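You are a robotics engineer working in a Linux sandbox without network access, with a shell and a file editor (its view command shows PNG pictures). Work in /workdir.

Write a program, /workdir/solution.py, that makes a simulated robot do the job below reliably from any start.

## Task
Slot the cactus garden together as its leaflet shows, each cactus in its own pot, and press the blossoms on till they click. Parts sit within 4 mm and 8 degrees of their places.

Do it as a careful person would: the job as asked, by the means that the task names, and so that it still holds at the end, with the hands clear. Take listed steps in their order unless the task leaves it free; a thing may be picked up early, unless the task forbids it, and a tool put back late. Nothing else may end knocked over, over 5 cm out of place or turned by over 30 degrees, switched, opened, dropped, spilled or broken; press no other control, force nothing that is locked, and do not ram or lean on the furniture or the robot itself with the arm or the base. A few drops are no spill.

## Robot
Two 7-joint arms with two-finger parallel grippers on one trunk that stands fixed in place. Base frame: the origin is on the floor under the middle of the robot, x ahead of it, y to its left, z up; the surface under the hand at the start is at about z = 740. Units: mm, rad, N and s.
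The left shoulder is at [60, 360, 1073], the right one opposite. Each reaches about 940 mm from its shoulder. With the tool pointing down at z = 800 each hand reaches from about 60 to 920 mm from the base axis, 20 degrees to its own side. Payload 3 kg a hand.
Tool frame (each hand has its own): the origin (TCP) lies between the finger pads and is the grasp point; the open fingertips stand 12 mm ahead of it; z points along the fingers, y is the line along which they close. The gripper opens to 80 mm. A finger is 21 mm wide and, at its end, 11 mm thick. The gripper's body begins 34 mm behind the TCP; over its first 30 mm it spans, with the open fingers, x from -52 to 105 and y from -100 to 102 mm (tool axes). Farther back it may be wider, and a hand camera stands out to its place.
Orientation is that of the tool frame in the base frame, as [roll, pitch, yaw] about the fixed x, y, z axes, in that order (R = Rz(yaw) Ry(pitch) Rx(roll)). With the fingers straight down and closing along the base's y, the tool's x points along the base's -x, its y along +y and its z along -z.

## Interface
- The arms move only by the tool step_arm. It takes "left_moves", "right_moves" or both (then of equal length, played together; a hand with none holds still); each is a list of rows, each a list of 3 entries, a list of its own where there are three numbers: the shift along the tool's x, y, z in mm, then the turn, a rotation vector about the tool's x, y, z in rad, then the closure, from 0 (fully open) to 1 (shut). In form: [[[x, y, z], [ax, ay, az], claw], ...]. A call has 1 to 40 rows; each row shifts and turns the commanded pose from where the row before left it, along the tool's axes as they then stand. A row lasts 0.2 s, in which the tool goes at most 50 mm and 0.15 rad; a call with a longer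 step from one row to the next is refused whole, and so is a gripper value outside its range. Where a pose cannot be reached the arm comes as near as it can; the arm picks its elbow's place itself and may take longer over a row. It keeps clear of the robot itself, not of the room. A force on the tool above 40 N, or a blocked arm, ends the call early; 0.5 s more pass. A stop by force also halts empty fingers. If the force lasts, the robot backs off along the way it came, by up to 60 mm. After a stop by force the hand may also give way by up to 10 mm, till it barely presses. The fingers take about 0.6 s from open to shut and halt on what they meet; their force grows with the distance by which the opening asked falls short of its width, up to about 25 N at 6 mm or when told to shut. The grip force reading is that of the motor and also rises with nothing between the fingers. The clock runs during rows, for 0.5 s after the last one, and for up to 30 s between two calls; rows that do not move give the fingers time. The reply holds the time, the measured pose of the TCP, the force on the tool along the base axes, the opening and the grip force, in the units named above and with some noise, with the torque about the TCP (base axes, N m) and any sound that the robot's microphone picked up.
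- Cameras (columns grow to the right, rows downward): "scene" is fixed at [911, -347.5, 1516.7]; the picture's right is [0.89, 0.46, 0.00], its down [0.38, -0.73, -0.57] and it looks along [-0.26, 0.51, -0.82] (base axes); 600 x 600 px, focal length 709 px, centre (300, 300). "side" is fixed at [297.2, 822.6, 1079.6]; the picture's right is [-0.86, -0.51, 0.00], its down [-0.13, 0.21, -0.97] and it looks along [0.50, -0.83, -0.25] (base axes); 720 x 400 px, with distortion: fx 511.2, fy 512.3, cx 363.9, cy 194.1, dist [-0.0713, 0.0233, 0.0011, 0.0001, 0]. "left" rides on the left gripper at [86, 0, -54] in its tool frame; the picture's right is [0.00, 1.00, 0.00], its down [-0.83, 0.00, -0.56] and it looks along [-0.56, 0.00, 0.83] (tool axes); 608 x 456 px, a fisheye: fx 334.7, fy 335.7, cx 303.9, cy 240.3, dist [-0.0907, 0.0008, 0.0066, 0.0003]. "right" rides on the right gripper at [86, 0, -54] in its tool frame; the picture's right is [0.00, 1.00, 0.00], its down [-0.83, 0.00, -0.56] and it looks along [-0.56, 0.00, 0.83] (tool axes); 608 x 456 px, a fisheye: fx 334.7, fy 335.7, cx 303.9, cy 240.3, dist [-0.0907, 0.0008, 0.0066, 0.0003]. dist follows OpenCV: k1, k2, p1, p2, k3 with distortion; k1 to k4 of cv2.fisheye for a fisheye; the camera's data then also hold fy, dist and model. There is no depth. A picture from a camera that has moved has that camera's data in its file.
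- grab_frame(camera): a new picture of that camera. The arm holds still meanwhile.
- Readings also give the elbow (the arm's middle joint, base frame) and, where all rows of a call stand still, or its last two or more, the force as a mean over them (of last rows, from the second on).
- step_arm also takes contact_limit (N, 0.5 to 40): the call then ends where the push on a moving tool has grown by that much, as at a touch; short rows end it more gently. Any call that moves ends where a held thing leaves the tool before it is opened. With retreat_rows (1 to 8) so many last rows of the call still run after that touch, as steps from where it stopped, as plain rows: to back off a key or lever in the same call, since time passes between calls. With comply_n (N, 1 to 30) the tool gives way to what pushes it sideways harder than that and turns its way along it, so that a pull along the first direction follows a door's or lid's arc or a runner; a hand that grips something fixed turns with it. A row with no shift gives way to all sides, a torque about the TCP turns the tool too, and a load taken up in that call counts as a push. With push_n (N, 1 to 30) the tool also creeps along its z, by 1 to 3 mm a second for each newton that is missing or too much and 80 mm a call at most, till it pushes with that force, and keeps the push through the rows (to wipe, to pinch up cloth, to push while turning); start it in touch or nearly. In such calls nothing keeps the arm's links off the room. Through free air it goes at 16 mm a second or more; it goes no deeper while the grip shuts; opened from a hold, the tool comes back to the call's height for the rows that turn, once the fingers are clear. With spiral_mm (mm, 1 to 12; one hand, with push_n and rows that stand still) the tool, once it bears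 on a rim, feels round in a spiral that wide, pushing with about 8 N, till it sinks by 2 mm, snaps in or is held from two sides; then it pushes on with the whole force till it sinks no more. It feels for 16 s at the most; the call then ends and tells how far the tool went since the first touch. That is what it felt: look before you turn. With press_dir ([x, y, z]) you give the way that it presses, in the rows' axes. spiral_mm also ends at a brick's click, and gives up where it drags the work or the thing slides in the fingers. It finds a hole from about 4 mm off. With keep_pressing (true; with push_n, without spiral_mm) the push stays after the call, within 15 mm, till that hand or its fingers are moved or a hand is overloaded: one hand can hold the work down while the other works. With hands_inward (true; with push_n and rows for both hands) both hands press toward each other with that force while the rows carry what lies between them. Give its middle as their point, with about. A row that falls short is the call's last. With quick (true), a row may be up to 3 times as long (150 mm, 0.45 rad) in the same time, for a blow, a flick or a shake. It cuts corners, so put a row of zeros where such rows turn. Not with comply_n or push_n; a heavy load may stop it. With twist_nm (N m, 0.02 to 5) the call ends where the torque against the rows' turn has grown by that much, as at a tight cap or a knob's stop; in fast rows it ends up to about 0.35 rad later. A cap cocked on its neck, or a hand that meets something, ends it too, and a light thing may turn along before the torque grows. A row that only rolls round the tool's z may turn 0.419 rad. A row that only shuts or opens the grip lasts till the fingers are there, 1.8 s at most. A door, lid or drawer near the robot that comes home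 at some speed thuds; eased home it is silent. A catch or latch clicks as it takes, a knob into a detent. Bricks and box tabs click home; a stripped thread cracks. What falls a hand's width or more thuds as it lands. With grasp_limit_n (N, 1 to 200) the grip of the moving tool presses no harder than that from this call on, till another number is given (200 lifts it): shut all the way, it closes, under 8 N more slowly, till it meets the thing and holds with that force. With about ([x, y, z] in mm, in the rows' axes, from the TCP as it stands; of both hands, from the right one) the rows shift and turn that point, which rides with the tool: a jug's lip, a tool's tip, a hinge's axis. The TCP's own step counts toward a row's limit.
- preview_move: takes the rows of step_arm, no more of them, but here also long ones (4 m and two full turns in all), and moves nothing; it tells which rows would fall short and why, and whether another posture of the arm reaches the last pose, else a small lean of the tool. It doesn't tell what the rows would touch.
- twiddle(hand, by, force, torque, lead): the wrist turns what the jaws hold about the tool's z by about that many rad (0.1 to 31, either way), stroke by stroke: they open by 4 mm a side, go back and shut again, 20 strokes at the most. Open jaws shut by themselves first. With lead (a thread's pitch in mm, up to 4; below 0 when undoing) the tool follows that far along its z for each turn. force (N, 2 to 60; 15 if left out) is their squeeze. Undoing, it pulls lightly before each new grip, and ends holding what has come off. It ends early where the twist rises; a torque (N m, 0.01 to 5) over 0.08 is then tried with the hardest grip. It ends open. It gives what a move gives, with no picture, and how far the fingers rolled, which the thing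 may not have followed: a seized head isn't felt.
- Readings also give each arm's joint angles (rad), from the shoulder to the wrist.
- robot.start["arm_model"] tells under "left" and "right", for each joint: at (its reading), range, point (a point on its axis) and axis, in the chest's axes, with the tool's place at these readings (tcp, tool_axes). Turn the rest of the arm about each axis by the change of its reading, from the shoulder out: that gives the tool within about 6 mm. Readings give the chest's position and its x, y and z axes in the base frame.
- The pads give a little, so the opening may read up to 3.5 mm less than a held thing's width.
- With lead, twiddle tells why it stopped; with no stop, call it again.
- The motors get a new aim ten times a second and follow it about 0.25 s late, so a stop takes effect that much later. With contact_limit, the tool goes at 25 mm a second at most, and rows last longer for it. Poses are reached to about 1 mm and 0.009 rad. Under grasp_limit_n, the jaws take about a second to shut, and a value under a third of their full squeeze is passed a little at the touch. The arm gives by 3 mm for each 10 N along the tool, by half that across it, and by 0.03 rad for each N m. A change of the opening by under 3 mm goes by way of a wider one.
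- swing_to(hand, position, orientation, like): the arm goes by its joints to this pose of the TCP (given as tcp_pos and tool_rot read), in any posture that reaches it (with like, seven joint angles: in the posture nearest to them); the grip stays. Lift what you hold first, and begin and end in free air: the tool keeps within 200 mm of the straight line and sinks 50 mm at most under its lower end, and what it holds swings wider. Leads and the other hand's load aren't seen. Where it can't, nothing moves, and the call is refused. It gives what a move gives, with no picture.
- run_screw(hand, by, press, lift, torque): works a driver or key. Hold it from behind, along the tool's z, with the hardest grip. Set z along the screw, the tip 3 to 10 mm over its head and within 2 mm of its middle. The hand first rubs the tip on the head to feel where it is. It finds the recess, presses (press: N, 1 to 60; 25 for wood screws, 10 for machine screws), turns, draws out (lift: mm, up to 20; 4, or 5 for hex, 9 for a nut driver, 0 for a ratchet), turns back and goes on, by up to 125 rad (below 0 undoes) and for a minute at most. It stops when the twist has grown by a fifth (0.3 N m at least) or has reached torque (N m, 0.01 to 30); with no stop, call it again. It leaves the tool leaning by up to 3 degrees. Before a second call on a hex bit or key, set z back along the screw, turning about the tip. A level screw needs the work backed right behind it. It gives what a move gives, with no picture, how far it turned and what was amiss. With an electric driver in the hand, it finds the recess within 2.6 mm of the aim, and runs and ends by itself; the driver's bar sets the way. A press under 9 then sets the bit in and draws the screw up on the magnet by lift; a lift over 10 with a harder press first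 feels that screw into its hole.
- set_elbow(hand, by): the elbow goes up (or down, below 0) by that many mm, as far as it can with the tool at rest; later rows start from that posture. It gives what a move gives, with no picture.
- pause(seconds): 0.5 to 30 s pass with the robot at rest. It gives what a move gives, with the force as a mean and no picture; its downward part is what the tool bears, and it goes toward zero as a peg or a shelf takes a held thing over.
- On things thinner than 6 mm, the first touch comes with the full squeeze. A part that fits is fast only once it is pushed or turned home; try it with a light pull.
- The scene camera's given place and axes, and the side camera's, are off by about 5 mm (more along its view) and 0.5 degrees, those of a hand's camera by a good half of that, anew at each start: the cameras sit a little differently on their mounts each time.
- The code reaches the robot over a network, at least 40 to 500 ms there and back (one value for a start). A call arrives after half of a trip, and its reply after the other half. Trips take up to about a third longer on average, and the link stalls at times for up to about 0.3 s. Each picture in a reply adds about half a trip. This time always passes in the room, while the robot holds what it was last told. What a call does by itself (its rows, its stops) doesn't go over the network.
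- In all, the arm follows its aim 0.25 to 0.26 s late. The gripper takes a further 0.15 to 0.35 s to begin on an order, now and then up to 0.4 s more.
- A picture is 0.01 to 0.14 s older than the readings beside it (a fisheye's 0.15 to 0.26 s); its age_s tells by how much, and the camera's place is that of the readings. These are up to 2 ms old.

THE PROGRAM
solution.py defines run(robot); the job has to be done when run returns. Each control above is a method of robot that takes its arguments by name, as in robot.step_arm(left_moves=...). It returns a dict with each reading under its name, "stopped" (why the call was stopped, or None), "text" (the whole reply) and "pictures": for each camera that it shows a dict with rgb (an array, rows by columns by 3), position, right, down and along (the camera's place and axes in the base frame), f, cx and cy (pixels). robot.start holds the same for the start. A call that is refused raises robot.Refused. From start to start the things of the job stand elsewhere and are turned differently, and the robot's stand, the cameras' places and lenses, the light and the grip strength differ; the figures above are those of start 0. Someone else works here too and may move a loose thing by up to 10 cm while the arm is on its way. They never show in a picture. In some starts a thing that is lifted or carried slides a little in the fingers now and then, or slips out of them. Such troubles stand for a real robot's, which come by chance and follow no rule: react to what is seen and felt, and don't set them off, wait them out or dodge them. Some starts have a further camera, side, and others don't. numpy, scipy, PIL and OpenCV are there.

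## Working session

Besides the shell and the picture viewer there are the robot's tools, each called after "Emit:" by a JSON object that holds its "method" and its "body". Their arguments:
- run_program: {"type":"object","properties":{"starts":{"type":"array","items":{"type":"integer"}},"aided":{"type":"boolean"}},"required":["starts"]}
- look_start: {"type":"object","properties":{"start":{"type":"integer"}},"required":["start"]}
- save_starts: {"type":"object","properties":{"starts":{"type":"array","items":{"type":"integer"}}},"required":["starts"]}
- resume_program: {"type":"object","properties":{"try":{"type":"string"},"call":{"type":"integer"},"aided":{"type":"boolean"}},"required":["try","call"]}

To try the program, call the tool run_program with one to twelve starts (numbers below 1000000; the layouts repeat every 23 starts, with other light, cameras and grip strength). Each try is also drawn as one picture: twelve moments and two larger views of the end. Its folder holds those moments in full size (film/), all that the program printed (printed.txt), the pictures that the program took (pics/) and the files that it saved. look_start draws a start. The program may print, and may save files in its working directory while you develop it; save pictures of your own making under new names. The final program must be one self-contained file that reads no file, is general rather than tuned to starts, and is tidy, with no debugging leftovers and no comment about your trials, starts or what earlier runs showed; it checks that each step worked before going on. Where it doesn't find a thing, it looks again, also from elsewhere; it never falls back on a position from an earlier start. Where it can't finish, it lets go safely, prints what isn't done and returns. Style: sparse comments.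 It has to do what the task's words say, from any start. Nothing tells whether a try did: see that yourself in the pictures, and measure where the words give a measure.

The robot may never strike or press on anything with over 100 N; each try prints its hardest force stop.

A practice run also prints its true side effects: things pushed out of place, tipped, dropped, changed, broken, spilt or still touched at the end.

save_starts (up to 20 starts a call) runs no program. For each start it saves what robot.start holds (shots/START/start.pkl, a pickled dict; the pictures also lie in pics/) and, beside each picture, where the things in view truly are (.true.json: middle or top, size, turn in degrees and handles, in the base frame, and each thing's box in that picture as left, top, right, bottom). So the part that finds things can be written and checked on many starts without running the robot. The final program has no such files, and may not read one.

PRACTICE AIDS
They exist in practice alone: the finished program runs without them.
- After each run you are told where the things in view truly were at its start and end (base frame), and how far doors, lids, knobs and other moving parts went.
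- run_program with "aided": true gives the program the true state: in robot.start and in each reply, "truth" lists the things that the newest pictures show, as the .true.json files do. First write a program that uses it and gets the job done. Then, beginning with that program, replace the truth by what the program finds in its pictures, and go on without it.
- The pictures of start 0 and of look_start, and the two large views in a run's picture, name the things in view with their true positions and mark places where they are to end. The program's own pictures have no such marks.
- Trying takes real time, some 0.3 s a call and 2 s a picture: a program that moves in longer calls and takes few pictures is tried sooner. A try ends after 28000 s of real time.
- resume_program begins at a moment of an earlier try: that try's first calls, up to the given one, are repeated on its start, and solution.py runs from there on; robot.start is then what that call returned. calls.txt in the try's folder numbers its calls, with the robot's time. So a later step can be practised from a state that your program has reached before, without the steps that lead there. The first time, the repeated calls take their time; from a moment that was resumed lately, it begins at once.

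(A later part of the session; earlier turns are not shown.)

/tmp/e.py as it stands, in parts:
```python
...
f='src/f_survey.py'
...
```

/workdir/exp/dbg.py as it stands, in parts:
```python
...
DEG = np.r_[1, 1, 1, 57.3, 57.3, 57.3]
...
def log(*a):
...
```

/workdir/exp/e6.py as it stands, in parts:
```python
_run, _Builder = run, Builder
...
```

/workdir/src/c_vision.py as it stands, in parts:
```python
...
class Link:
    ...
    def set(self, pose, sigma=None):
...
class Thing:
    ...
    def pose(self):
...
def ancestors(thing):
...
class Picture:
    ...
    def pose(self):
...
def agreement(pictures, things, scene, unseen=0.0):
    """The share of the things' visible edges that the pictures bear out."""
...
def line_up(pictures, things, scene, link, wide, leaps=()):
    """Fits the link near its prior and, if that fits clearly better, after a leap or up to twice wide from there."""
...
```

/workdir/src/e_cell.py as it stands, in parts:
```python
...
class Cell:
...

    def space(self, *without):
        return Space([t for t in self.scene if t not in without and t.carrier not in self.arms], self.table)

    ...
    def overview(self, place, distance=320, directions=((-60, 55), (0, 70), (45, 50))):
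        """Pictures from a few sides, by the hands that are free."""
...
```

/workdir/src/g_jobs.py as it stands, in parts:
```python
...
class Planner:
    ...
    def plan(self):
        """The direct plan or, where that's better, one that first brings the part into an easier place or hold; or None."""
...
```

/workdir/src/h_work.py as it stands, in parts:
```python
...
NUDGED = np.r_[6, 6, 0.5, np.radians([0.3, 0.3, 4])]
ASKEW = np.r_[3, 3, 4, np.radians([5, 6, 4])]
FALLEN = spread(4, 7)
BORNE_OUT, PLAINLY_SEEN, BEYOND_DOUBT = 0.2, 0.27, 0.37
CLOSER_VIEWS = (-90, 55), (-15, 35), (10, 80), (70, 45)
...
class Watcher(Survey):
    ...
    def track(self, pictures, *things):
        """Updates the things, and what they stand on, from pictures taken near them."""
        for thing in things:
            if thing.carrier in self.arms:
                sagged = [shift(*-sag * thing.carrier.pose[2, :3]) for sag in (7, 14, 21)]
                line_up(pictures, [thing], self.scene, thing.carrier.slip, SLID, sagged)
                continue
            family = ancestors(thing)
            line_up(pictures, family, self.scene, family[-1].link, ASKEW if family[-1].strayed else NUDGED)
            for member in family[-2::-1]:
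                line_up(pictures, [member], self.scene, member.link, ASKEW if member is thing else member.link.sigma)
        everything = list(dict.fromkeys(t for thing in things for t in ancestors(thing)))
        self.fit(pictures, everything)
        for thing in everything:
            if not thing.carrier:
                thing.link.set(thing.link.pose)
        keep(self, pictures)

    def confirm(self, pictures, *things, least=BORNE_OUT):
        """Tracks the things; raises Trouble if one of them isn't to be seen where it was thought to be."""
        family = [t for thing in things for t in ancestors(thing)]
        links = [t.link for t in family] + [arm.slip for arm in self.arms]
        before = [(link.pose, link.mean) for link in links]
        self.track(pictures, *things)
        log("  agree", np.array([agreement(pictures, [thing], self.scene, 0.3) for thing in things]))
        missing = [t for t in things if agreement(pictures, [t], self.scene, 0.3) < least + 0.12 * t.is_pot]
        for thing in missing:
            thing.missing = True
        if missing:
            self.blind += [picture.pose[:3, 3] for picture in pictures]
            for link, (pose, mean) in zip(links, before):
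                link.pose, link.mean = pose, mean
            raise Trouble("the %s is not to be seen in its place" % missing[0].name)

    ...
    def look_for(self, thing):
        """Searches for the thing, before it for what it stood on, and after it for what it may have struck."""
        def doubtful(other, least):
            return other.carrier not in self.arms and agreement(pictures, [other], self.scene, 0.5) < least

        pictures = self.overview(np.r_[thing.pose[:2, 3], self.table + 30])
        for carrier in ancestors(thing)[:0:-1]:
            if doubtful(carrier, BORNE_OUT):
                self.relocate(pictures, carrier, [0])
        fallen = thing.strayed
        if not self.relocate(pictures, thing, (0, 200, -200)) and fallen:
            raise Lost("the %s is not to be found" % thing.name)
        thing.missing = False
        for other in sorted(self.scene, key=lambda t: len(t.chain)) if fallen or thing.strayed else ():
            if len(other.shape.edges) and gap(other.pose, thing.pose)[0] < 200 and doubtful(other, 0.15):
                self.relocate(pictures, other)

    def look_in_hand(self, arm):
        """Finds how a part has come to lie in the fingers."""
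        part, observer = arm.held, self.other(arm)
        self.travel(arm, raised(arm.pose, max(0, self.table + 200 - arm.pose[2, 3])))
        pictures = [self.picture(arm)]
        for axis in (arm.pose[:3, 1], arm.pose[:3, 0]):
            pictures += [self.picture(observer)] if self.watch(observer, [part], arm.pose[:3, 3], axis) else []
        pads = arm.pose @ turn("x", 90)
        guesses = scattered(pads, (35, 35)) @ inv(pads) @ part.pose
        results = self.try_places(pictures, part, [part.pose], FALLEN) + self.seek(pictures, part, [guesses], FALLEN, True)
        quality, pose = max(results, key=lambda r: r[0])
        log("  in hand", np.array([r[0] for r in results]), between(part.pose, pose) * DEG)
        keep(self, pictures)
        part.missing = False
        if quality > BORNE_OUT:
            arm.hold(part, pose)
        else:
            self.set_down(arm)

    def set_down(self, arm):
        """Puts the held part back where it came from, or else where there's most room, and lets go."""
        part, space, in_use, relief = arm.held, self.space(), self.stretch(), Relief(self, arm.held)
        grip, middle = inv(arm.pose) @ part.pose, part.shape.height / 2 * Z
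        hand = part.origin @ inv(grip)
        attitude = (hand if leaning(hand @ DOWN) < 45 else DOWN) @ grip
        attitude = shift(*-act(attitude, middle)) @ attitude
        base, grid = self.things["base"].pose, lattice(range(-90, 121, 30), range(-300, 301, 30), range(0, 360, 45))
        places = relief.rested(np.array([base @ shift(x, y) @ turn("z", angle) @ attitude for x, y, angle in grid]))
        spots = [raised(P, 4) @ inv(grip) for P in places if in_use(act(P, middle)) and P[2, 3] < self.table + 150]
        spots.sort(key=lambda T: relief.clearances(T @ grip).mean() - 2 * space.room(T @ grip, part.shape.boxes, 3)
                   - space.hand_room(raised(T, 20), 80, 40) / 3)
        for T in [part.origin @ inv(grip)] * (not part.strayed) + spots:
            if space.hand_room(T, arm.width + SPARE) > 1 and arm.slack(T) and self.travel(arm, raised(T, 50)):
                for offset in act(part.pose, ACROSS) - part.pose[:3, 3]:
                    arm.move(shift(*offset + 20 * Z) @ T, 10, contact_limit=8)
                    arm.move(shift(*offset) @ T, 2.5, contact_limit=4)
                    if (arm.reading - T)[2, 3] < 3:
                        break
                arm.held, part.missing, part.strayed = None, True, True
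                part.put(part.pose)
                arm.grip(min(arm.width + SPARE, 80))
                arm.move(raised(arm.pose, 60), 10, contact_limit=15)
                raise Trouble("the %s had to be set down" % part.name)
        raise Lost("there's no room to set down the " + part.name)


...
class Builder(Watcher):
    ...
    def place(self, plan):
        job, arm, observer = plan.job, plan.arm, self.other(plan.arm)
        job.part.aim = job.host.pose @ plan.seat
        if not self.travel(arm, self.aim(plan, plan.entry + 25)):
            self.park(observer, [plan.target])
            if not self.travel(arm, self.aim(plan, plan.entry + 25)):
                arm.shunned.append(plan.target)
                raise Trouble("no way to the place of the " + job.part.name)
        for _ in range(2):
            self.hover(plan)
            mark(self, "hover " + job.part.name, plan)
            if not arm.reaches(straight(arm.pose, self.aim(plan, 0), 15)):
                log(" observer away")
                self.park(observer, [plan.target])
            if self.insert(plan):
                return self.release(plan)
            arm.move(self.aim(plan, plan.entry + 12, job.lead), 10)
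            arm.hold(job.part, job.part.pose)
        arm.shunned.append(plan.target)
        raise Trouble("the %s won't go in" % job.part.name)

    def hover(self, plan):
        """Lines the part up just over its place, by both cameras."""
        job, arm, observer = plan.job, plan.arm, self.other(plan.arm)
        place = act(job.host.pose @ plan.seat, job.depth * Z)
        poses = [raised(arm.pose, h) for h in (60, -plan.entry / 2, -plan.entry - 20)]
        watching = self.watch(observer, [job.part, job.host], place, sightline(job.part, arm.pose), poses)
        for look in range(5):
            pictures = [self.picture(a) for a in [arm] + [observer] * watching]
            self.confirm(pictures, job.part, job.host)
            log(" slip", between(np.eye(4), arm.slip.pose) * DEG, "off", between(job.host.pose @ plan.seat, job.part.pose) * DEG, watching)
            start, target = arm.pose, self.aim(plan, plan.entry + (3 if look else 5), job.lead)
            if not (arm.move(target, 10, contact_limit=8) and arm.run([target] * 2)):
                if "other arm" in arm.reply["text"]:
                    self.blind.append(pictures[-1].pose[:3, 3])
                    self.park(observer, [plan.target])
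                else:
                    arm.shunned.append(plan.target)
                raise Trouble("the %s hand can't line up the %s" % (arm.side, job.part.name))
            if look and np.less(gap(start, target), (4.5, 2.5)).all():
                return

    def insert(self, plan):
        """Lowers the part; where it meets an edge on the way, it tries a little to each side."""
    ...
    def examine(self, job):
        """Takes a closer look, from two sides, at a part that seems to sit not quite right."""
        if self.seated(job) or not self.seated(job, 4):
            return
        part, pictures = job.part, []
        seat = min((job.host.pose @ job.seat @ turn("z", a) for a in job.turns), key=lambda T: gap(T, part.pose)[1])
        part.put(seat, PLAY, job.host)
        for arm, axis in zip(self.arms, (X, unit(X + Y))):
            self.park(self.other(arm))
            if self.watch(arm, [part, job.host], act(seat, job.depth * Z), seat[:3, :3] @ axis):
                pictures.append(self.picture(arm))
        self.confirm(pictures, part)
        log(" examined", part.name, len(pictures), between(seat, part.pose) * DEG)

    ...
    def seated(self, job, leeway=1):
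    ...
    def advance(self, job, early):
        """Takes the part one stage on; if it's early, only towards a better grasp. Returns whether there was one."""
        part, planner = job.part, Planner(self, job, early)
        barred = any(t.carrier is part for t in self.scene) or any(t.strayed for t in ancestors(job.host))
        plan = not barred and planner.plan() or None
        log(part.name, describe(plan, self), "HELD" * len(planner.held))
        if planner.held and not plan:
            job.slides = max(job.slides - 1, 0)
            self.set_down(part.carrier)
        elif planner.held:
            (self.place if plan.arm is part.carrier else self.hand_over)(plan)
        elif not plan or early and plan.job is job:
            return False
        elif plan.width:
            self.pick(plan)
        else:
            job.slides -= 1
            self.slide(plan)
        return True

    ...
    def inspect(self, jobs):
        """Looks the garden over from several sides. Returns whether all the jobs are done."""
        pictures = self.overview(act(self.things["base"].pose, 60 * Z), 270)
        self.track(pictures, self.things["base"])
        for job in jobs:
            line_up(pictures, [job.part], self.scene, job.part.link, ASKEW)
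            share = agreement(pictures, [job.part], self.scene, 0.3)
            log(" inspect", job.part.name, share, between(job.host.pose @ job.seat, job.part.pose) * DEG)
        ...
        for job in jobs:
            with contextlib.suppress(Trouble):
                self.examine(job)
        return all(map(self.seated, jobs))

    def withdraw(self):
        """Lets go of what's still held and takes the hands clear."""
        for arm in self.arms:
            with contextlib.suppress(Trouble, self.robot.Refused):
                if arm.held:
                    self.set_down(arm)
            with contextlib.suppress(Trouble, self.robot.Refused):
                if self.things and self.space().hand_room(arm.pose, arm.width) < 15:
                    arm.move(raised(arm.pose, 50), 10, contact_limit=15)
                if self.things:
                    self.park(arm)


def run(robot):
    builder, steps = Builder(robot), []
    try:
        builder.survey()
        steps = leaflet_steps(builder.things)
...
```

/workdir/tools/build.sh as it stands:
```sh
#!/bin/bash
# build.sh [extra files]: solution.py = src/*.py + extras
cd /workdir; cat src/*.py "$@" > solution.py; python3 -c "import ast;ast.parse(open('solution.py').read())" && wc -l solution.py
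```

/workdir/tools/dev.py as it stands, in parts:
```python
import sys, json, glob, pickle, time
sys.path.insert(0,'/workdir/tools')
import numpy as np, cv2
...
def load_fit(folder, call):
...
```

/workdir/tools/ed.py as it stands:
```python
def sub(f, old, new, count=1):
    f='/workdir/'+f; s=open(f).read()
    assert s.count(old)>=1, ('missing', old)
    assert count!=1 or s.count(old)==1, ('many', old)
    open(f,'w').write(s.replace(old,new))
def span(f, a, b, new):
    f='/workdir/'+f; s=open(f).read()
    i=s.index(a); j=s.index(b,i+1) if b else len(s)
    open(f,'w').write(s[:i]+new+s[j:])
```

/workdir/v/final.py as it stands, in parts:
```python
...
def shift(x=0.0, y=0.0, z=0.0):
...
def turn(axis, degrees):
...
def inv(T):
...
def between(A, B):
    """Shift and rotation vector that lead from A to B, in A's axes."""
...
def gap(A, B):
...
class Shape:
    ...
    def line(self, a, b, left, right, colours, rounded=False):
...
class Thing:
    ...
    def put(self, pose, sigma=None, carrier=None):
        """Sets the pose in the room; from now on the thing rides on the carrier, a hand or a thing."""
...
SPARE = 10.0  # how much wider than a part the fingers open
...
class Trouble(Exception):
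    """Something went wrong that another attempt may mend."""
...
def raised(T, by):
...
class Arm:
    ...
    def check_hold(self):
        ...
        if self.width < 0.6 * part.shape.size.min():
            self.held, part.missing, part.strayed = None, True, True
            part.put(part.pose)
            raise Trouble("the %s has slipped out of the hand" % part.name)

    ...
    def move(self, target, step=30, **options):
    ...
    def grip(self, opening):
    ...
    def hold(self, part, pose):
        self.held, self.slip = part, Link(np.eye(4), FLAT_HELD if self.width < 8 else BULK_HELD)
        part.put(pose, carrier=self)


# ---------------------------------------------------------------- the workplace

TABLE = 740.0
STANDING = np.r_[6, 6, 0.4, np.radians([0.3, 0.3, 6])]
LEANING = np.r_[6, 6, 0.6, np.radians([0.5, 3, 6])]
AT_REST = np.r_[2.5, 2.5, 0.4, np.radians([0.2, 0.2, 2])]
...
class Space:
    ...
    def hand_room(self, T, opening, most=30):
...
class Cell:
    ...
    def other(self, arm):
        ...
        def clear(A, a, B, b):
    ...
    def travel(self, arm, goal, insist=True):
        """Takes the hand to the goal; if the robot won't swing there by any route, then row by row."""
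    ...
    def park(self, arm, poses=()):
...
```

```bash
cd /workdir && python3 - <<'E'
import sys; sys.path.insert(0,'/workdir/tools')
from ed import *
H='src/h_work.py'
sub(H,'''            family = ancestors(thing)
            line_up(pictures, family, self.scene, family[-1].link, ASKEW if family[-1].strayed else NUDGED)
            for member in family[-2::-1]:
                line_up(pictures, [member], self.scene, member.link, ASKEW if member is thing else member.link.sigma)
''','''            *riders, root = ancestors(thing)
            load = [t for t in self.scene if t in riders or t.carrier is root and not riders]
            pushed = [shift(*far * root.pose[:3, root.shape.size.argmax()]) for far in LENGTHWISE
                      if not riders and root.shape.size.max() > 150]
            line_up(pictures, [root] + load, self.scene, root.link, ASKEW if root.strayed else NUDGED, pushed)
            for rider in riders[::-1]:
                line_up(pictures, [rider], self.scene, rider.link, ASKEW if rider is thing else rider.link.sigma)
''')
sub(H,'''BORNE_OUT, PLAINLY''','''LENGTHWISE = -88, -66, -44, -22, 22, 44, 66, 88  # a long thing pushed along itself still shows most of its edges
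BORNE_OUT, PLAINLY''')
E
cat > tools/moved.py <<'E'
exec(open('/workdir/tools/dev.py').read())
keep=lambda *a:None; log=lambda *a:None
rng=np.random.default_rng(0)
for folder in sys.argv[1:]:
    L=open(f'/workdir/runs/{folder}/log.txt').read()
    calls=sorted(int(f[-8:-4]) for f in glob.glob(f'/workdir/runs/{folder}/fit_*.pkl'))
    for m in re.finditer(r'#(\d+) hover (fence|\w+ pot|sign)',L):
        call=max(c for c in calls if c<int(m[1]))
        row=[]; t=time.process_time()
        for d in [0]+[rng.choice([-1,1])*d for d in (rng.uniform(10,50),rng.uniform(50,100),88)]:
            c,pics=load_fit(folder,call); base=c.things['base']; P=base.pose
            if d: base.link.set(P@shift(rng.uniform(-8,8),d)@turn('z',rng.uniform(-4,4)))
            try: c.confirm(pics,base); ok=''
            except Trouble: ok='MISSING'
            e=between(P,base.pose)*DEG
            row.append('%4d: %5.1f %5.1f %4.1f %.2f %s'%(d,e[0],e[1],e[5],agreement(pics,[base],c.scene,.3),ok or ('WRONG' if np.linalg.norm(e[:2])>1.5 else '')))
        print(folder,m[2].ljust(10),' | '.join(row),'%.1fs'%((time.process_time()-t)/4),flush=True)
E
export OMP_NUM_THREADS=1 OPENBLAS_NUM_THREADS=1; (python3 tools/moved.py 038_start104 038_start105 038_start102 036_start39 > v/m1.txt 2>&1 &) ; time python3 tools/moved.py 036_start41 036_start42 036_start43 036_start45 > v/m2.txt 2>&1; sleep 5; cat v/m1.txt v/m2.txt
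```

```text
Still running in the background as job /tmp/bash_jobs.1000/407a5699699e (pid 3930).
```

```bash
cd /workdir && cat v/m1.txt v/m2.txt
```

```text
038_start104 fence         0:   0.2   0.1 -0.0 0.60  |  -35:   0.3   0.1  0.0 0.60  |  -63:   0.2   0.1  0.0 0.60  |  -88:   0.2   0.1 -0.0 0.60  3.6s
038_start104 blue pot      0:  -0.1  -0.0  0.0 0.59  |  -42:  -0.3  -0.0  0.0 0.59  |  -50:  -0.0  -0.1  0.0 0.59  |   88:  -0.2  -0.0  0.0 0.59  4.6s
038_start104 cream pot     0:   0.0  -0.0  0.0 0.60  |  -26:  -0.2  -0.1  0.0 0.60  |  -51:   0.0   0.0  0.0 0.60  |  -88:   0.0  -0.1  0.0 0.60  5.0s
038_start104 orange pot    0:  -0.0   0.0  0.0 0.53  |   36:  -0.1   0.0  0.0 0.53  |   84:   0.0  -0.1 -0.0 0.53  |  -88:   0.0   0.1  0.0 0.53  7.0s
038_start104 sign          0:  -0.0   0.0  0.0 0.28  |   47:  -0.1   0.0 -0.0 0.29  |   67:  -0.0   0.0 -0.0 0.29  |  -88:  -0.1   0.1  0.0 0.29  7.4s
038_start105 cream pot     0:   0.0   0.0 -0.0 0.73  |  -13:   0.1   0.1  0.0 0.73  |  -91:  -0.1   0.0 -0.0 0.73  |   88:   0.0   0.0  0.0 0.73  2.6s
038_start105 fence         0:   0.2   0.0  0.0 0.55  |   41:   0.2   0.0  0.0 0.55  |  -61:   0.2   0.0  0.0 0.55  |   88:   0.1   0.0  0.0 0.55  3.7s
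038_start105 blue pot      0:   0.3  -0.1 -0.0 0.65  |  -47:   0.2  -0.1 -0.0 0.64  |   68:   0.2  -0.0  0.0 0.64  |  -88:   0.3  -0.1 -0.0 0.64  4.5s
038_start105 cream pot     0:  -0.0   0.1  0.0 0.41  |   34:  -0.0   0.0  0.0 0.41  |   99:  -0.2   0.0 -0.0 0.41  |  -88:  -0.1   0.1 -0.0 0.41  4.5s
038_start105 orange pot    0:  -0.0  -0.1 -0.0 0.37  |  -38:  -0.1  -0.1 -0.0 0.37  |  -96:   0.1   0.1 -0.1 0.37  |  -88:  -0.1  -0.1 -0.0 0.37  5.2s
038_start105 sign          0:  -4.0   0.0 -0.1 0.29 WRONG |   48:  -4.1   0.0 -0.1 0.29 WRONG |   57:  -4.1   0.1 -0.1 0.29 WRONG |  -88:  -4.1   0.1 -0.1 0.29 WRONG 8.1s
038_start102 fence         0:  -0.0   0.1 -0.0 0.58  |   31:  -0.1   0.1 -0.0 0.58  |  -72:  -0.1  -0.1  0.0 0.58  |   88:   0.1  87.9  0.0 0.49 WRONG 2.7s
038_start102 blue pot      0:   0.1  -0.1  0.0 0.67  |   40:   0.1  -0.1  0.0 0.67  |   75:   0.1  -0.2  0.0 0.67  |  -88:   0.0  -0.1  0.0 0.67  4.9s
038_start102 cream pot     0:  -0.0   0.0  0.0 0.37  |  -20:  -0.2  -0.0  0.0 0.36  |  -62:  -0.2  -0.0  0.0 0.37  |   88:  -0.2  -0.1  0.1 0.37  5.9s
038_start102 orange pot    0:  -0.0   0.0  0.0 0.58  |  -32:  -0.0  -0.0  0.0 0.58  |  -64:   0.1   0.0  0.0 0.58  |  -88:  -0.1   0.0  0.0 0.58  6.0s
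038_start102 sign          0:   0.0  -0.0 -0.0 0.27  |   15:  -0.1   0.1  0.0 0.27  |  -70:  -0.1   0.0  0.0 0.27  |   88:  -0.0  -0.2 -0.0 0.27  8.7s
036_start39 blue pot      0:  -0.0   0.0 -0.0 0.65  |   13:  -0.0  -0.1 -0.1 0.65  |  -82:  -0.0  -0.1 -0.1 0.65  |   88:   0.0   0.1  0.0 0.65  3.0s
036_start39 cream pot     0:   0.0   0.0 -0.0 0.66  |   29:   0.0   0.1  0.0 0.66  |   98:   0.2  -0.0 -0.0 0.66  |   88:  -0.0  -0.0 -0.0 0.66  3.1s
036_start39 fence         0:   0.1  -0.1  0.0 0.55  |  -49:   0.1  -0.1  0.0 0.55  |  -65:   0.1  -0.0  0.1 0.55  |  -88:   0.0  -0.0  0.1 0.55  5.5s
036_start39 blue pot      0:   0.0  -0.0 -0.0 0.45  |   19:  -0.0  -0.0 -0.0 0.45  |  -57:   0.1  -0.2 -0.0 0.46  |   88:  -0.0  -0.0 -0.0 0.45  5.6s
036_start39 cream pot     0:   1.2   0.1 -0.2 0.30  |   17:   1.3   0.1 -0.2 0.30  |   76:   1.4   0.3 -0.3 0.30  |  -88:   1.4   0.3 -0.3 0.30  4.9s
036_start39 orange pot    0:   0.0   0.1 -0.0 0.50  |  -22:   0.1   0.0 -0.0 0.50  |  -59:   0.0   0.1  0.0 0.50  |   88:   0.0   0.1 -0.0 0.50  7.4s
036_start39 sign          0:  -0.0   0.0 -0.0 0.41  |   39:  -0.1   0.2  0.0 0.41  |  -58:   0.0   0.1  0.0 0.41  |   88:  -0.0   0.0 -0.0 0.41  8.1s
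036_start41 cream pot     0:  -0.0   0.0 -0.0 0.62  |  -35:  -0.1   0.0 -0.0 0.62  |  -63:  -0.0   0.0 -0.0 0.62  |  -88:  -0.0  -0.0 -0.0 0.62  3.7s
036_start41 fence         0:   0.0  -0.1  0.0 0.64  |  -42:   0.0  -0.1  0.0 0.64  |  -50:   0.2  -0.1  0.0 0.64  |   88:   0.1  -0.1  0.0 0.64  4.7s
036_start41 blue pot      0:   0.0  -0.2  0.0 0.41  |  -26:   0.2  -0.3  0.0 0.42  |  -51:   0.0  -0.2  0.0 0.42  |  -88:   0.1  -0.2  0.0 0.42  3.7s
036_start41 cream pot     0:  -0.0  -0.0 -0.0 0.62  |   36:  -0.0  -0.0 -0.0 0.62  |   84:   0.0  -0.0  0.0 0.62  |  -88:   0.0  -0.1 -0.0 0.62  5.6s
036_start41 orange pot    0:   0.0   0.1  0.0 0.54  |   47:  -0.1   0.1  0.0 0.54  |   67:  -0.0   0.1  0.1 0.54  |  -88:   0.0   0.1  0.1 0.54  6.5s
036_start41 sign          0:  -0.0  -0.0  0.0 0.40  |  -13:   0.0   0.0 -0.0 0.43  |  -91:   0.0   0.0 -0.0 0.43  |   88:  -0.1   0.0  0.0 0.41  7.9s
036_start42 blue pot      0:  -0.1  -0.0 -0.0 0.70  |   41:  -0.1  -0.1 -0.0 0.70  |  -61:  -0.0   0.0 -0.0 0.70  |   88:  -0.0  -0.0 -0.0 0.70  2.4s
036_start42 cream pot     0:  -0.0  -0.0 -0.0 0.54  |  -47:  -0.1  -0.0  0.0 0.54  |   68:  -0.0  -0.0 -0.0 0.54  |  -88:  -0.0  -0.0 -0.0 0.54  3.3s
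036_start42 fence         0:   0.0  -0.0  0.0 0.62  |   34:   0.1   0.0  0.0 0.62  |   99:  -0.1  -0.1  0.0 0.62  |  -88:  -0.1  -0.0  0.0 0.62  4.6s
036_start42 blue pot      0:   0.1   0.0 -0.0 0.48  |  -38:   0.2   0.0 -0.0 0.48  |  -96:   0.2   0.1 -0.0 0.48  |  -88:   0.0   0.0 -0.0 0.48  4.4s
036_start42 cream pot     0:   0.0   0.0 -0.0 0.40  |   48:   0.1   0.0 -0.0 0.40  |   57:   0.2   0.2 -0.1 0.40  |  -88:   0.0   0.0 -0.0 0.40  4.8s
036_start42 orange pot    0:   0.0   0.1  0.0 0.55  |   31:   0.0   0.2  0.0 0.55  |  -72:   0.1   0.1  0.0 0.55  |   88:  -0.0   0.1  0.0 0.55  7.0s
036_start42 sign          0:   0.0   0.0 -0.0 0.29  |   40:  -0.0   0.1  0.0 0.29  |   75:   0.0  -0.0 -0.0 0.29  |  -88:   0.0   0.0 -0.0 0.29  8.9s
036_start42 sign          0:   0.0   0.0 -0.0 0.31  |  -20:  -0.2   0.1 -0.0 0.31  |  -62:  -0.1   0.0 -0.0 0.31  |   88:  -0.1   0.0  0.0 0.31  8.8s
036_start43 cream pot     0:   0.0  -0.0 -0.0 0.65  |  -32:   0.0  -0.1 -0.0 0.65  |  -64:   0.1  -0.0 -0.0 0.65  |  -88:   0.0  -0.0 -0.0 0.65  2.8s
036_start43 fence         0:   0.2   0.1  0.0 0.52  |   15:   0.2   0.1  0.0 0.53  |  -70:   0.2   0.1  0.0 0.53  |   88:   0.3   0.1  0.0 0.53  3.7s
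036_start43 blue pot      0:   0.1   0.0  0.0 0.59  |   13:   0.2   0.0  0.0 0.59  |  -82:   0.2   0.0  0.0 0.59  |   88:   0.2   0.1  0.0 0.59  5.4s
036_start43 cream pot     0:  -0.0   0.0 -0.0 0.48  |   29:  -0.3  -0.1 -0.1 0.48  |   98:   0.2   0.1  0.0 0.48  |   88:  -0.2   0.0 -0.1 0.48  5.6s
036_start43 orange pot    0:  -1.0  -0.3 -0.7 0.39  |  -49:  -1.2  -0.5 -0.7 0.39  |  -65:  -1.0  -0.5 -0.7 0.39  |  -88:  -1.1  -0.4 -0.7 0.39  7.0s
036_start43 sign          0:   0.0   0.0 -0.0 0.33  |   19:  -0.0   0.0  0.0 0.33  |  -57:   0.0   0.1  0.0 0.32  |   88:  -0.0   0.0 -0.0 0.33  8.9s
036_start45 cream pot     0:  -0.0   0.0  0.0 0.64  |   17:   0.1  -0.0 -0.0 0.64  |   76:  -0.0   0.1  0.0 0.64  |  -88:  -0.0  -0.0  0.0 0.64  3.0s
036_start45 fence         0:   0.1   0.0 -0.0 0.54  |  -22:   0.2   0.0 -0.0 0.54  |  -59:   0.1   0.1 -0.0 0.54  |   88:   0.1   0.0 -0.0 0.54  4.2s
036_start45 fence         0:  -0.0   0.1 -0.0 0.53  |   39:  -0.2   0.2 -0.0 0.53  |  -58:  -0.1   0.1 -0.0 0.53  |   88:  -0.1   0.1  0.0 0.53  4.8s
036_start45 fence         0:   0.1  -0.0 -0.0 0.54  |  -40:   0.0   0.0  0.0 0.54  |  -95:   0.2  -0.0 -0.0 0.54  |  -88:   0.3   0.0 -0.0 0.54  4.6s
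036_start45 orange pot    0:   0.0   0.0 -0.0 0.45  |  -36:   0.0   0.0 -0.0 0.45  |   65:   0.0  -0.0 -0.0 0.45  |  -88:  -0.0   0.0 -0.0 0.45  5.8s
036_start45 blue pot      0:  -0.1   0.0 -0.0 0.51  |  -29:  -0.0   0.0 -0.0 0.51  |   99:  -0.1  -0.0  0.0 0.51  |  -88:  -0.1  -0.0 -0.0 0.51  5.8s
```

```bash
cd /workdir && grep -n -A14 "^sign .*HELD" runs/038_start105/log.txt | cut -c1-200; grep -A40 "sign done" runs/038_start105/log.txt | cut -c1-160 | head -30;  grep -h "^base \[" runs/03[5-8]*/log.txt | cut -d';' -f1 | python3 -c "
import sys,re,numpy as np
a=np.array([[float(x) for x in re.findall(r'-?[\d.]+',l)][:4] for l in sys.stdin]); e=np.linalg.norm(a[:,:2],axis=1); print(len(a),np.percentile(e,[50,90,97,99,100]))"; grep "^base \[" runs/03[5-8]*/log.txt | awk -F'[][]' '{split($2,a," "); if (a[1]^2+a[2]^2>6) print}' | cut -c1-140
```

```text
285:sign r w65 t52 y-178 e0/0 r30,4 s29,49 c3 HELD
286-  agree [0.36 0.33]
287- slip [-2.    0.11  1.6   0.07  1.69 -0.39] off [-0.52 -0.52 32.26  0.19  1.66  0.2 ] True
288-  agree [0.43 0.3 ]
289- slip [ 0.18  0.01  1.27 -0.12  0.31  0.05] off [-0.54 -0.88 17.47 -0.27 -1.4  -0.3 ] True
290-  agree [0.36 0.26]
291- slip [-0.89  0.15  1.91 -0.36  1.33 -0.31] off [ 3.02  0.53 11.31  0.49  1.02  0.06] True
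292-#569 hover sign t=1280 cpu=602
293- insert [0. 0.] 9.37 True 
294- insert [0.6 0. ] 9.18 True 
295- insert [-0.6 -0. ] 8.17 True 
296- insert [-1.2 -0. ] 8.97 True 
297- insert [-1.8 -0. ] 9.26 True 
298- insert [-2.3 -0. ] 8.96 True 
299- insert [-1.5 -0. ] 8.17 True 
#595 sign done t=1340 cpu=613
 inspect fence 0.55 [ 0.71  0.51 -0.11 -0.01  0.55 -0.25]
 inspect blue pot 0.45 [0.41 0.72 0.43 0.33 1.3  0.21]
 inspect cream pot 0.71 [  -0.47    0.57    0.56   -0.76   -0.02 -179.98]
 inspect orange pot 0.66 [ 0.09  0.27  0.8  -0.03  0.01  0.44]
 inspect broad round 0.59 [ -0.16   0.18  -0.47  -0.71  -0.36 179.31]
 inspect broad tall 0.55 [ -0.03   0.35  -1.04   0.32   0.23 179.81]
 inspect broad paddle 0.55 [-0.02 -0.46 -0.5   0.03  0.21 -0.34]
 inspect pegged round 0.42 [ -0.41   0.46   0.09   0.11   0.2  179.85]
 inspect pegged tall 0.46 [   0.02    0.22    0.68   -0.34    0.12 -179.86]
 inspect pegged paddle 0.43 [   0.1     0.56   -0.03   -0.09    0.06 -179.67]
 inspect blossom 0 0.49 [  0.75  -0.32   0.02   0.98  -0.49 121.56]
 inspect blossom 1 0.43 [ 0.15 -0.14 -0.56 -0.26  0.41 60.78]
 inspect blossom 2 0.45 [   0.69   -0.23   -0.12   -0.49   -0.12 -119.92]
 inspect sign 0.64 [ -0.39   0.11  -0.31   3.39  -0.27 179.61]
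232 [0.64031242 1.31414923 1.48777747 1.8512108  2.24722051]
```

```bash
cd /workdir && kill -- -$(cat /tmp/bash_jobs.1000/407a5699699e/pid) 2>/dev/null; python3 - <<'E'
import sys; sys.path.insert(0,'/workdir/tools')
from ed import *
H='src/h_work.py'
sub(H,'''            load = [t for t in self.scene if t in riders or t.carrier is root and not riders]
            pushed = [shift(*far * root.pose[:3, root.shape.size.argmax()]) for far in LENGTHWISE
                      if not riders and root.shape.size.max() > 150]
            line_up(pictures, [root] + load, self.scene, root.link, ASKEW if root.strayed else NUDGED, pushed)
''','''            line_up(pictures, [root] + (riders or self.load(root)), self.scene, root.link, ASKEW if root.strayed else NUDGED)
''')
sub(H,'''LENGTHWISE = -88, -66, -44, -22, 22, 44, 66, 88  # a long thing pushed along itself still shows most of its edges
''','')
sub(H,'''    def confirm(self, pictures''','''    def follow(self, pictures, block):
        """Allows for a push along the block, which leaves most of its edges in line. Returns whether there was one."""
        before, axis = block.pose, block.pose[:3, block.shape.size.argmax()]
        pushes = [shift(*far * axis) for far in range(-88, 89, 22) if far]
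        line_up(pictures, [block] + self.load(block), self.scene, block.link, NUDGED, pushes)
        return gap(before, block.pose)[0] > 12

    def confirm(self, pictures''')
sub('src/e_cell.py','''    def space(self, *without):''','''    def load(self, thing):
        return [t for t in self.scene if t.carrier is thing]

    def space(self, *without):''')
sub(H,'barred = any(t.carrier is part for t in self.scene) or','barred = self.load(part) or')
sub(H,'''        pictures = self.overview(np.r_[thing.pose[:2, 3], self.table + 30])
        for carrier''','''        pictures, root = self.overview(np.r_[thing.pose[:2, 3], self.table + 30]), ancestors(thing)[-1]
        if not root.shape.falls:
            self.follow(pictures, root)
        for carrier''')
sub(H,'''            self.confirm(pictures, job.part, job.host)
''','''            if not look and not job.host.shape.falls and self.follow(pictures, job.host):
                raise Trouble("the %s has been moved" % job.host.name)
            self.confirm(pictures, job.part, job.host)
''')
sub(H,'''        arm.shunned.append(plan.target)
        raise Trouble("the %s won't go in" % job.part.name)''','''        arm.shunned.append(plan.target)
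        job.host.missing = not job.host.shape.falls
        raise Trouble("the %s won't go in" % job.part.name)''')
sub(H,'not self.seated(job, 4)','not self.seated(job, 6)')
E
grep -n "set_down" src/h_work.py; sed -n 300,340p runs/037_start104/calls.txt | tr '\n' ';'
```

```text
201:            self.set_down(arm)
203:    def set_down(self, arm):
511:            self.set_down(part.carrier)
593:                    self.set_down(arm)
300 700.2 s step_arm;301 702.8 s step_arm;302 705.4 s step_arm;303 707.7 s step_arm;304 710.6 s step_arm;305 713.0 s step_arm;306 715.4 s step_arm;307 718.0 s step_arm;308 719.6 s step_arm;309 721.7 s swing_to;310 722.1 s grab_frame;311 722.7 s grab_frame;312 726.5 s step_arm;313 727.8 s step_arm;314 728.1 s grab_frame;315 728.6 s grab_frame;316 733.0 s step_arm;317 734.3 s step_arm;318 734.6 s grab_frame;319 735.2 s grab_frame;320 738.9 s step_arm;321 740.4 s step_arm;322 741.4 s step_arm;323 741.7 s grab_frame;324 745.8 s swing_to;325 751.0 s swing_to;326 752.8 s swing_to;327 753.1 s grab_frame;328 754.6 s swing_to;329 755.0 s grab_frame;330 788.7 s swing_to;
```

```bash
cd /workdir && python3 - <<'E'
import sys; sys.path.insert(0,'/workdir/tools')
from ed import *
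H='src/h_work.py'
sub(H,'''        part, observer = arm.held, self.other(arm)
        self.travel(arm, raised(arm.pose, max(0, self.table + 200 - arm.pose[2, 3])))
''','''        part, observer = arm.held, self.other(arm)
        lifted = raised(arm.pose, max(0, self.table + 200 - arm.pose[2, 3]))
        self.park(observer, [lifted])
        self.travel(arm, lifted)
''')
sub(H,'''        for T in [part.origin @ inv(grip)] * (not part.strayed) + spots:
''','''        with contextlib.suppress(Trouble):
            self.park(self.other(arm), spots[:1])
        for T in [part.origin @ inv(grip)] * (not part.strayed) + spots:
''')
span(H,'    def withdraw(self):','\n\ndef run(robot)','''    def withdraw(self):
        """Lets go of what's still held, at worst on what lies under the hand, and takes the hands clear."""
        for arm in self.arms:
            with contextlib.suppress(Trouble, self.robot.Refused):
                if arm.held:
                    self.set_down(arm)
            with contextlib.suppress(Trouble, self.robot.Refused):
                if arm.held:
                    arm.move(raised(arm.pose, self.table - arm.pose[2, 3]), 5, contact_limit=4)
                if arm.held and arm.reply["stopped"]:
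                    self.let_go(arm)
        for arm in self.arms if self.things else ():
            with contextlib.suppress(Trouble, self.robot.Refused):
                if self.space().hand_room(arm.pose, arm.width) < 15:
                    arm.move(raised(arm.pose, 50), 10, contact_limit=15)
                self.park(arm)
''')
sub(H,'''                arm.held, part.missing, part.strayed = None, True, True
                part.put(part.pose)
                arm.grip(min(arm.width + SPARE, 80))
                arm.move(raised(arm.pose, 60), 10, contact_limit=15)
''','''                self.let_go(arm)
''')
sub(H,'''    def set_down(self, arm):''','''    def let_go(self, arm):
        arm.lose()
        arm.grip(min(arm.width + SPARE, 80))
        arm.move(raised(arm.pose, 60), 10, contact_limit=15)

    def set_down(self, arm):''')
sub('src/d_arm.py','''            self.held, part.missing, part.strayed = None, True, True
            part.put(part.pose)
''','''            self.lose()
''')
s=open('/workdir/src/d_arm.py').read()
s=s.replace('''        part.put(pose, carrier=self)
''','''        part.put(pose, carrier=self)

    def lose(self):
        """The held part lies somewhere under the hand from now on."""
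        part, self.held = self.held, None
        part.put(part.pose)
        part.missing = part.strayed = True
''')
open('/workdir/src/d_arm.py','w').write(s)
E
cat > exp/e8.py <<'E'
_pick = _Builder.pick
_once = []
def pick(self, plan):
    _pick(self, plan)
    if not _once and plan.job.part.name == 'fence':
        _once.append(1)
        base = self.things['base']
        d = (61, -88, -40, 88)[int(abs(self.robot.start['left_tcp_pos'][0]) * 10) % 4]
        base.link.set(base.pose @ shift(-7, d) @ turn('z', 1.5))
        log('INJECT base belief', d)
_Builder.pick = pick
E
python3 tools/final.py v/final.py; tools/build.sh exp/dbg.py exp/e6.py exp/e8.py
```

```text
2358 lines; longest 126
unused globals set()
unused attrs set()
2579 solution.py
```

Emit:
{"method": "run_program", "body": {"starts": [58,56,53,61], "aided": true}}

```text
start 58: the program ran to its end; ended at 1729 s after 642 calls; force stops 0; side effects: none; picture: runs/039_start58/film.png
truly, at the start (base frame, mm): garden base middle [705.0, 35.0, 748.0], turned -90.0 degrees; picket fence middle [608.0, 35.0, 780.0], turned -90.0 degrees; yellow sign middle [583.0, 284.0, 768.0], turned -87.0 degrees; blue pot middle [802.0, -110.0, 756.0], turned -89.0 degrees; broad round cactus half middle [633.0, 286.0, 789.0], turned -87.0 degrees; pegged round cactus half middle [703.0, -145.0, 793.0], turned -1.0 degrees; orange pot middle [807.0, 130.0, 756.0], turned -96.0 degrees; broad tall cactus half middle [763.0, 294.0, 801.0], turned -87.0 degrees; pegged tall cactus half middle [701.0, -226.0, 806.0], turned -1.0 degrees; cream pot middle [812.0, 35.0, 756.0], turned -90.0 degrees; broad paddle cactus half middle [698.0, 290.0, 793.0], turned -87.0 degrees; pegged paddle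 cactus half middle [702.0, -187.0, 796.0], turned -1.0 degrees; pink blossom middle [628.0, -145.0, 769.0], turned -1.0 degrees; pink blossom middle [626.0, -225.0, 769.0], turned -1.0 degrees; pink blossom middle [590.0, -184.0, 769.0], turned -1.0 degrees; slotted block middle [652.0, -186.0, 753.0], turned -91.0 degrees
truly, at the end (base frame, mm): garden base middle [704.0, 35.0, 748.0], turned -90.0 degrees; picket fence middle [748.0, 35.0, 780.0], turned -90.0 degrees; yellow sign middle [661.0, 35.0, 762.0], turned 90.0 degrees; blue pot middle [705.0, 124.0, 766.0], turned -90.0 degrees; broad round cactus half middle [705.0, 124.0, 801.0], turned -90.0 degrees; pegged round cactus half middle [705.0, 124.0, 805.0], turned 0.0 degrees; orange pot middle [704.0, 36.0, 766.0], turned 90.0 degrees; broad tall cactus half middle [704.0, 36.0, 813.0], turned -90.0 degrees; pegged tall cactus half middle [705.0, 36.0, 818.0], turned 0.0 degrees; cream pot middle [705.0, -54.0, 766.0], turned -90.0 degrees; broad paddle cactus half middle [705.0, -54.0, 805.0], turned 90.0 degrees; pegged paddle cactus half middle [704.0, -54.0, 808.0], turned -180.0 degrees; pink blossom middle [704.0, -54.0, 859.0], turned 0.0 degrees; pink blossom middle [705.0, 124.0, 853.0], turned -60.0 degrees; pink blossom middle [705.0, 36.0, 879.0], turned -1.0 degrees; steel roller middle [655.0, -410.0, 761.0], turned -90.0 degrees
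Trying again: the base has been moved
Trying again: the cream pot has slipped out of the hand
Trying again: the base seems to have been moved
The cactus garden is complete.
calls 642 rss 454 cpu 870

start 56: the program ran to its end; ended at 1509 s after 549 calls; force stops 0; side effects: none; picture: runs/039_start56/film.png
truly, at the start (base frame, mm): garden base middle [580.0, -219.0, 748.0], turned -45.0 degrees; picket fence middle [484.0, -264.0, 780.0], turned -46.0 degrees; yellow sign middle [352.0, -132.0, 768.0], turned -36.0 degrees; blue pot middle [844.0, -319.0, 756.0], turned 144.0 degrees; broad round cactus half middle [381.0, -92.0, 789.0], turned -36.0 degrees; pegged round cactus half middle [718.0, -317.0, 793.0], turned 45.0 degrees; orange pot middle [530.0, 104.0, 756.0], turned -126.0 degrees; broad tall cactus half middle [458.0, 14.0, 801.0], turned -36.0 degrees; pegged tall cactus half middle [775.0, -375.0, 806.0], turned 45.0 degrees; cream pot middle [608.0, -115.0, 756.0], turned -44.0 degrees; broad paddle cactus half middle [420.0, -39.0, 793.0], turned -36.0 degrees; pegged paddle cactus half middle [748.0, -347.0, 796.0], turned 45.0 degrees; pink blossom middle [666.0, -372.0, 769.0], turned 45.0 degrees; pink blossom middle [723.0, -428.0, 769.0], turned 45.0 degrees; pink blossom middle [668.0, -426.0, 769.0], turned 45.0 degrees; cactus garden leaflet middle [748.0, -51.0, 873.0], turned -45.0 degrees
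truly, at the end (base frame, mm): garden base middle [580.0, -219.0, 748.0], turned -45.0 degrees; picket fence middle [612.0, -188.0, 780.0], turned -45.0 degrees; yellow sign middle [549.0, -250.0, 762.0], turned 135.0 degrees; blue pot middle [518.0, -157.0, 766.0], turned -45.0 degrees; broad round cactus half middle [517.0, -157.0, 801.0], turned 135.0 degrees; pegged round cactus half middle [517.0, -157.0, 805.0], turned 45.0 degrees; orange pot middle [580.0, -220.0, 766.0], turned -45.0 degrees; broad tall cactus half middle [580.0, -220.0, 813.0], turned 135.0 degrees; pegged tall cactus half middle [579.0, -220.0, 818.0], turned 45.0 degrees; cream pot middle [642.0, -280.0, 766.0], turned 135.0 degrees; broad paddle cactus half middle [642.0, -280.0, 805.0], turned 135.0 degrees; pegged paddle cactus half middle [643.0, -281.0, 808.0], turned 45.0 degrees; pink blossom middle [579.0, -220.0, 879.0], turned -65.0 degrees; pink blossom middle [517.0, -157.0, 853.0], turned 44.0 degrees; pink blossom middle [643.0, -280.0, 859.0], turned -134.0 degrees; fence block middle [484.0, -264.0, 748.0], turned -46.0 degrees
Trying again: the base has been moved
Trying again: no way to the place of the orange pot
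Trying again: the right hand can't line up the sign
The cactus garden is complete.
calls 549 rss 388 cpu 549

start 53: the program ran to its end; ended at 1647 s after 615 calls; force stops 0; side effects: none; picture: runs/039_start53/film.png
truly, at the start (base frame, mm): garden base middle [712.0, -14.0, 748.0], turned -89.0 degrees; picket fence middle [602.0, -39.0, 780.0], turned -99.0 degrees; yellow sign middle [602.0, 199.0, 768.0], turned -82.0 degrees; blue pot middle [812.0, -103.0, 756.0], turned -90.0 degrees; broad round cactus half middle [651.0, 205.0, 789.0], turned -82.0 degrees; pegged round cactus half middle [712.0, -200.0, 793.0], turned 10.0 degrees; orange pot middle [885.0, 246.0, 756.0], turned -109.0 degrees; broad tall cactus half middle [780.0, 223.0, 801.0], turned -82.0 degrees; pegged tall cactus half middle [726.0, -280.0, 806.0], turned 10.0 degrees; cream pot middle [812.0, -15.0, 756.0], turned -90.0 degrees; broad paddle cactus half middle [715.0, 214.0, 793.0], turned -82.0 degrees; pegged paddle cactus half middle [719.0, -241.0, 796.0], turned 10.0 degrees; pink blossom middle [638.0, -215.0, 769.0], turned 10.0 degrees; pink blossom middle [652.0, -293.0, 769.0], turned 10.0 degrees; pink blossom middle [609.0, -260.0, 769.0], turned 10.0 degrees; slotted block middle [691.0, 211.0, 751.0], turned -82.0 degrees
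truly, at the end (base frame, mm): garden base middle [712.0, -13.0, 748.0], turned -89.0 degrees; picket fence middle [757.0, -12.0, 780.0], turned 91.0 degrees; yellow sign middle [668.0, -14.0, 762.0], turned -89.0 degrees; blue pot middle [711.0, 74.0, 766.0], turned -89.0 degrees; broad round cactus half middle [711.0, 74.0, 801.0], turned -89.0 degrees; pegged round cactus half middle [712.0, 74.0, 805.0], turned 1.0 degrees; orange pot middle [712.0, -13.0, 766.0], turned -89.0 degrees; broad tall cactus half middle [712.0, -13.0, 813.0], turned -89.0 degrees; pegged tall cactus half middle [711.0, -13.0, 818.0], turned -179.0 degrees; cream pot middle [714.0, -102.0, 766.0], turned 91.0 degrees; broad paddle cactus half middle [714.0, -102.0, 805.0], turned 91.0 degrees; pegged paddle cactus half middle [713.0, -102.0, 808.0], turned -179.0 degrees; pink blossom middle [711.0, -13.0, 879.0], turned 1.0 degrees; pink blossom middle [712.0, 74.0, 853.0], turned 120.0 degrees; pink blossom middle [713.0, -102.0, 859.0], turned 0.0 degrees; steel roller middle [655.0, -460.0, 761.0], turned -90.0 degrees
Trying again: the base has been moved
The cactus garden is complete.
calls 615 rss 410 cpu 720

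start 61: the program ran to its end; ended at 1574 s after 609 calls; force stops 0; side effects: none; picture: runs/039_start61/film.png
truly, at the start (base frame, mm): garden base middle [712.0, -9.0, 748.0], turned -87.0 degrees; picket fence middle [605.0, 24.0, 780.0], turned -93.0 degrees; yellow sign middle [633.0, 225.0, 768.0], turned -91.0 degrees; blue pot middle [812.0, -103.0, 756.0], turned -90.0 degrees; broad round cactus half middle [683.0, 224.0, 789.0], turned -91.0 degrees; pegged round cactus half middle [770.0, -194.0, 793.0], turned 6.0 degrees; orange pot middle [812.0, 73.0, 756.0], turned -90.0 degrees; broad tall cactus half middle [813.0, 222.0, 801.0], turned -91.0 degrees; pegged tall cactus half middle [779.0, -275.0, 806.0], turned 6.0 degrees; cream pot middle [812.0, -15.0, 756.0], turned -90.0 degrees; broad paddle cactus half middle [748.0, 223.0, 793.0], turned -91.0 degrees; pegged paddle cactus half middle [775.0, -236.0, 796.0], turned 6.0 degrees; pink blossom middle [696.0, -204.0, 769.0], turned 6.0 degrees; pink blossom middle [704.0, -283.0, 769.0], turned 6.0 degrees; pink blossom middle [663.0, -248.0, 769.0], turned 6.0 degrees; fence block middle [605.0, 24.0, 748.0], turned -93.0 degrees
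truly, at the end (base frame, mm): garden base middle [712.0, -9.0, 748.0], turned -87.0 degrees; picket fence middle [756.0, -8.0, 780.0], turned -87.0 degrees; yellow sign middle [668.0, -11.0, 762.0], turned -87.0 degrees; blue pot middle [708.0, 78.0, 766.0], turned 93.0 degrees; broad round cactus half middle [708.0, 77.0, 801.0], turned -87.0 degrees; pegged round cactus half middle [709.0, 78.0, 805.0], turned -177.0 degrees; orange pot middle [711.0, -9.0, 766.0], turned -87.0 degrees; broad tall cactus half middle [711.0, -9.0, 813.0], turned -87.0 degrees; pegged tall cactus half middle [712.0, -9.0, 818.0], turned -177.0 degrees; cream pot middle [715.0, -96.0, 766.0], turned 93.0 degrees; broad paddle cactus half middle [715.0, -96.0, 805.0], turned -87.0 degrees; pegged paddle cactus half middle [714.0, -97.0, 808.0], turned 2.0 degrees; pink blossom middle [712.0, -9.0, 879.0], turned 40.0 degrees; pink blossom middle [709.0, 78.0, 853.0], turned -123.0 degrees; pink blossom middle [714.0, -96.0, 859.0], turned 37.0 degrees; steel roller middle [655.0, -460.0, 761.0], turned -90.0 degrees
Trying again: the blue pot has slipped out of the hand
Trying again: the base has been moved
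The cactus garden is complete.
calls 609 rss 449 cpu 727
```

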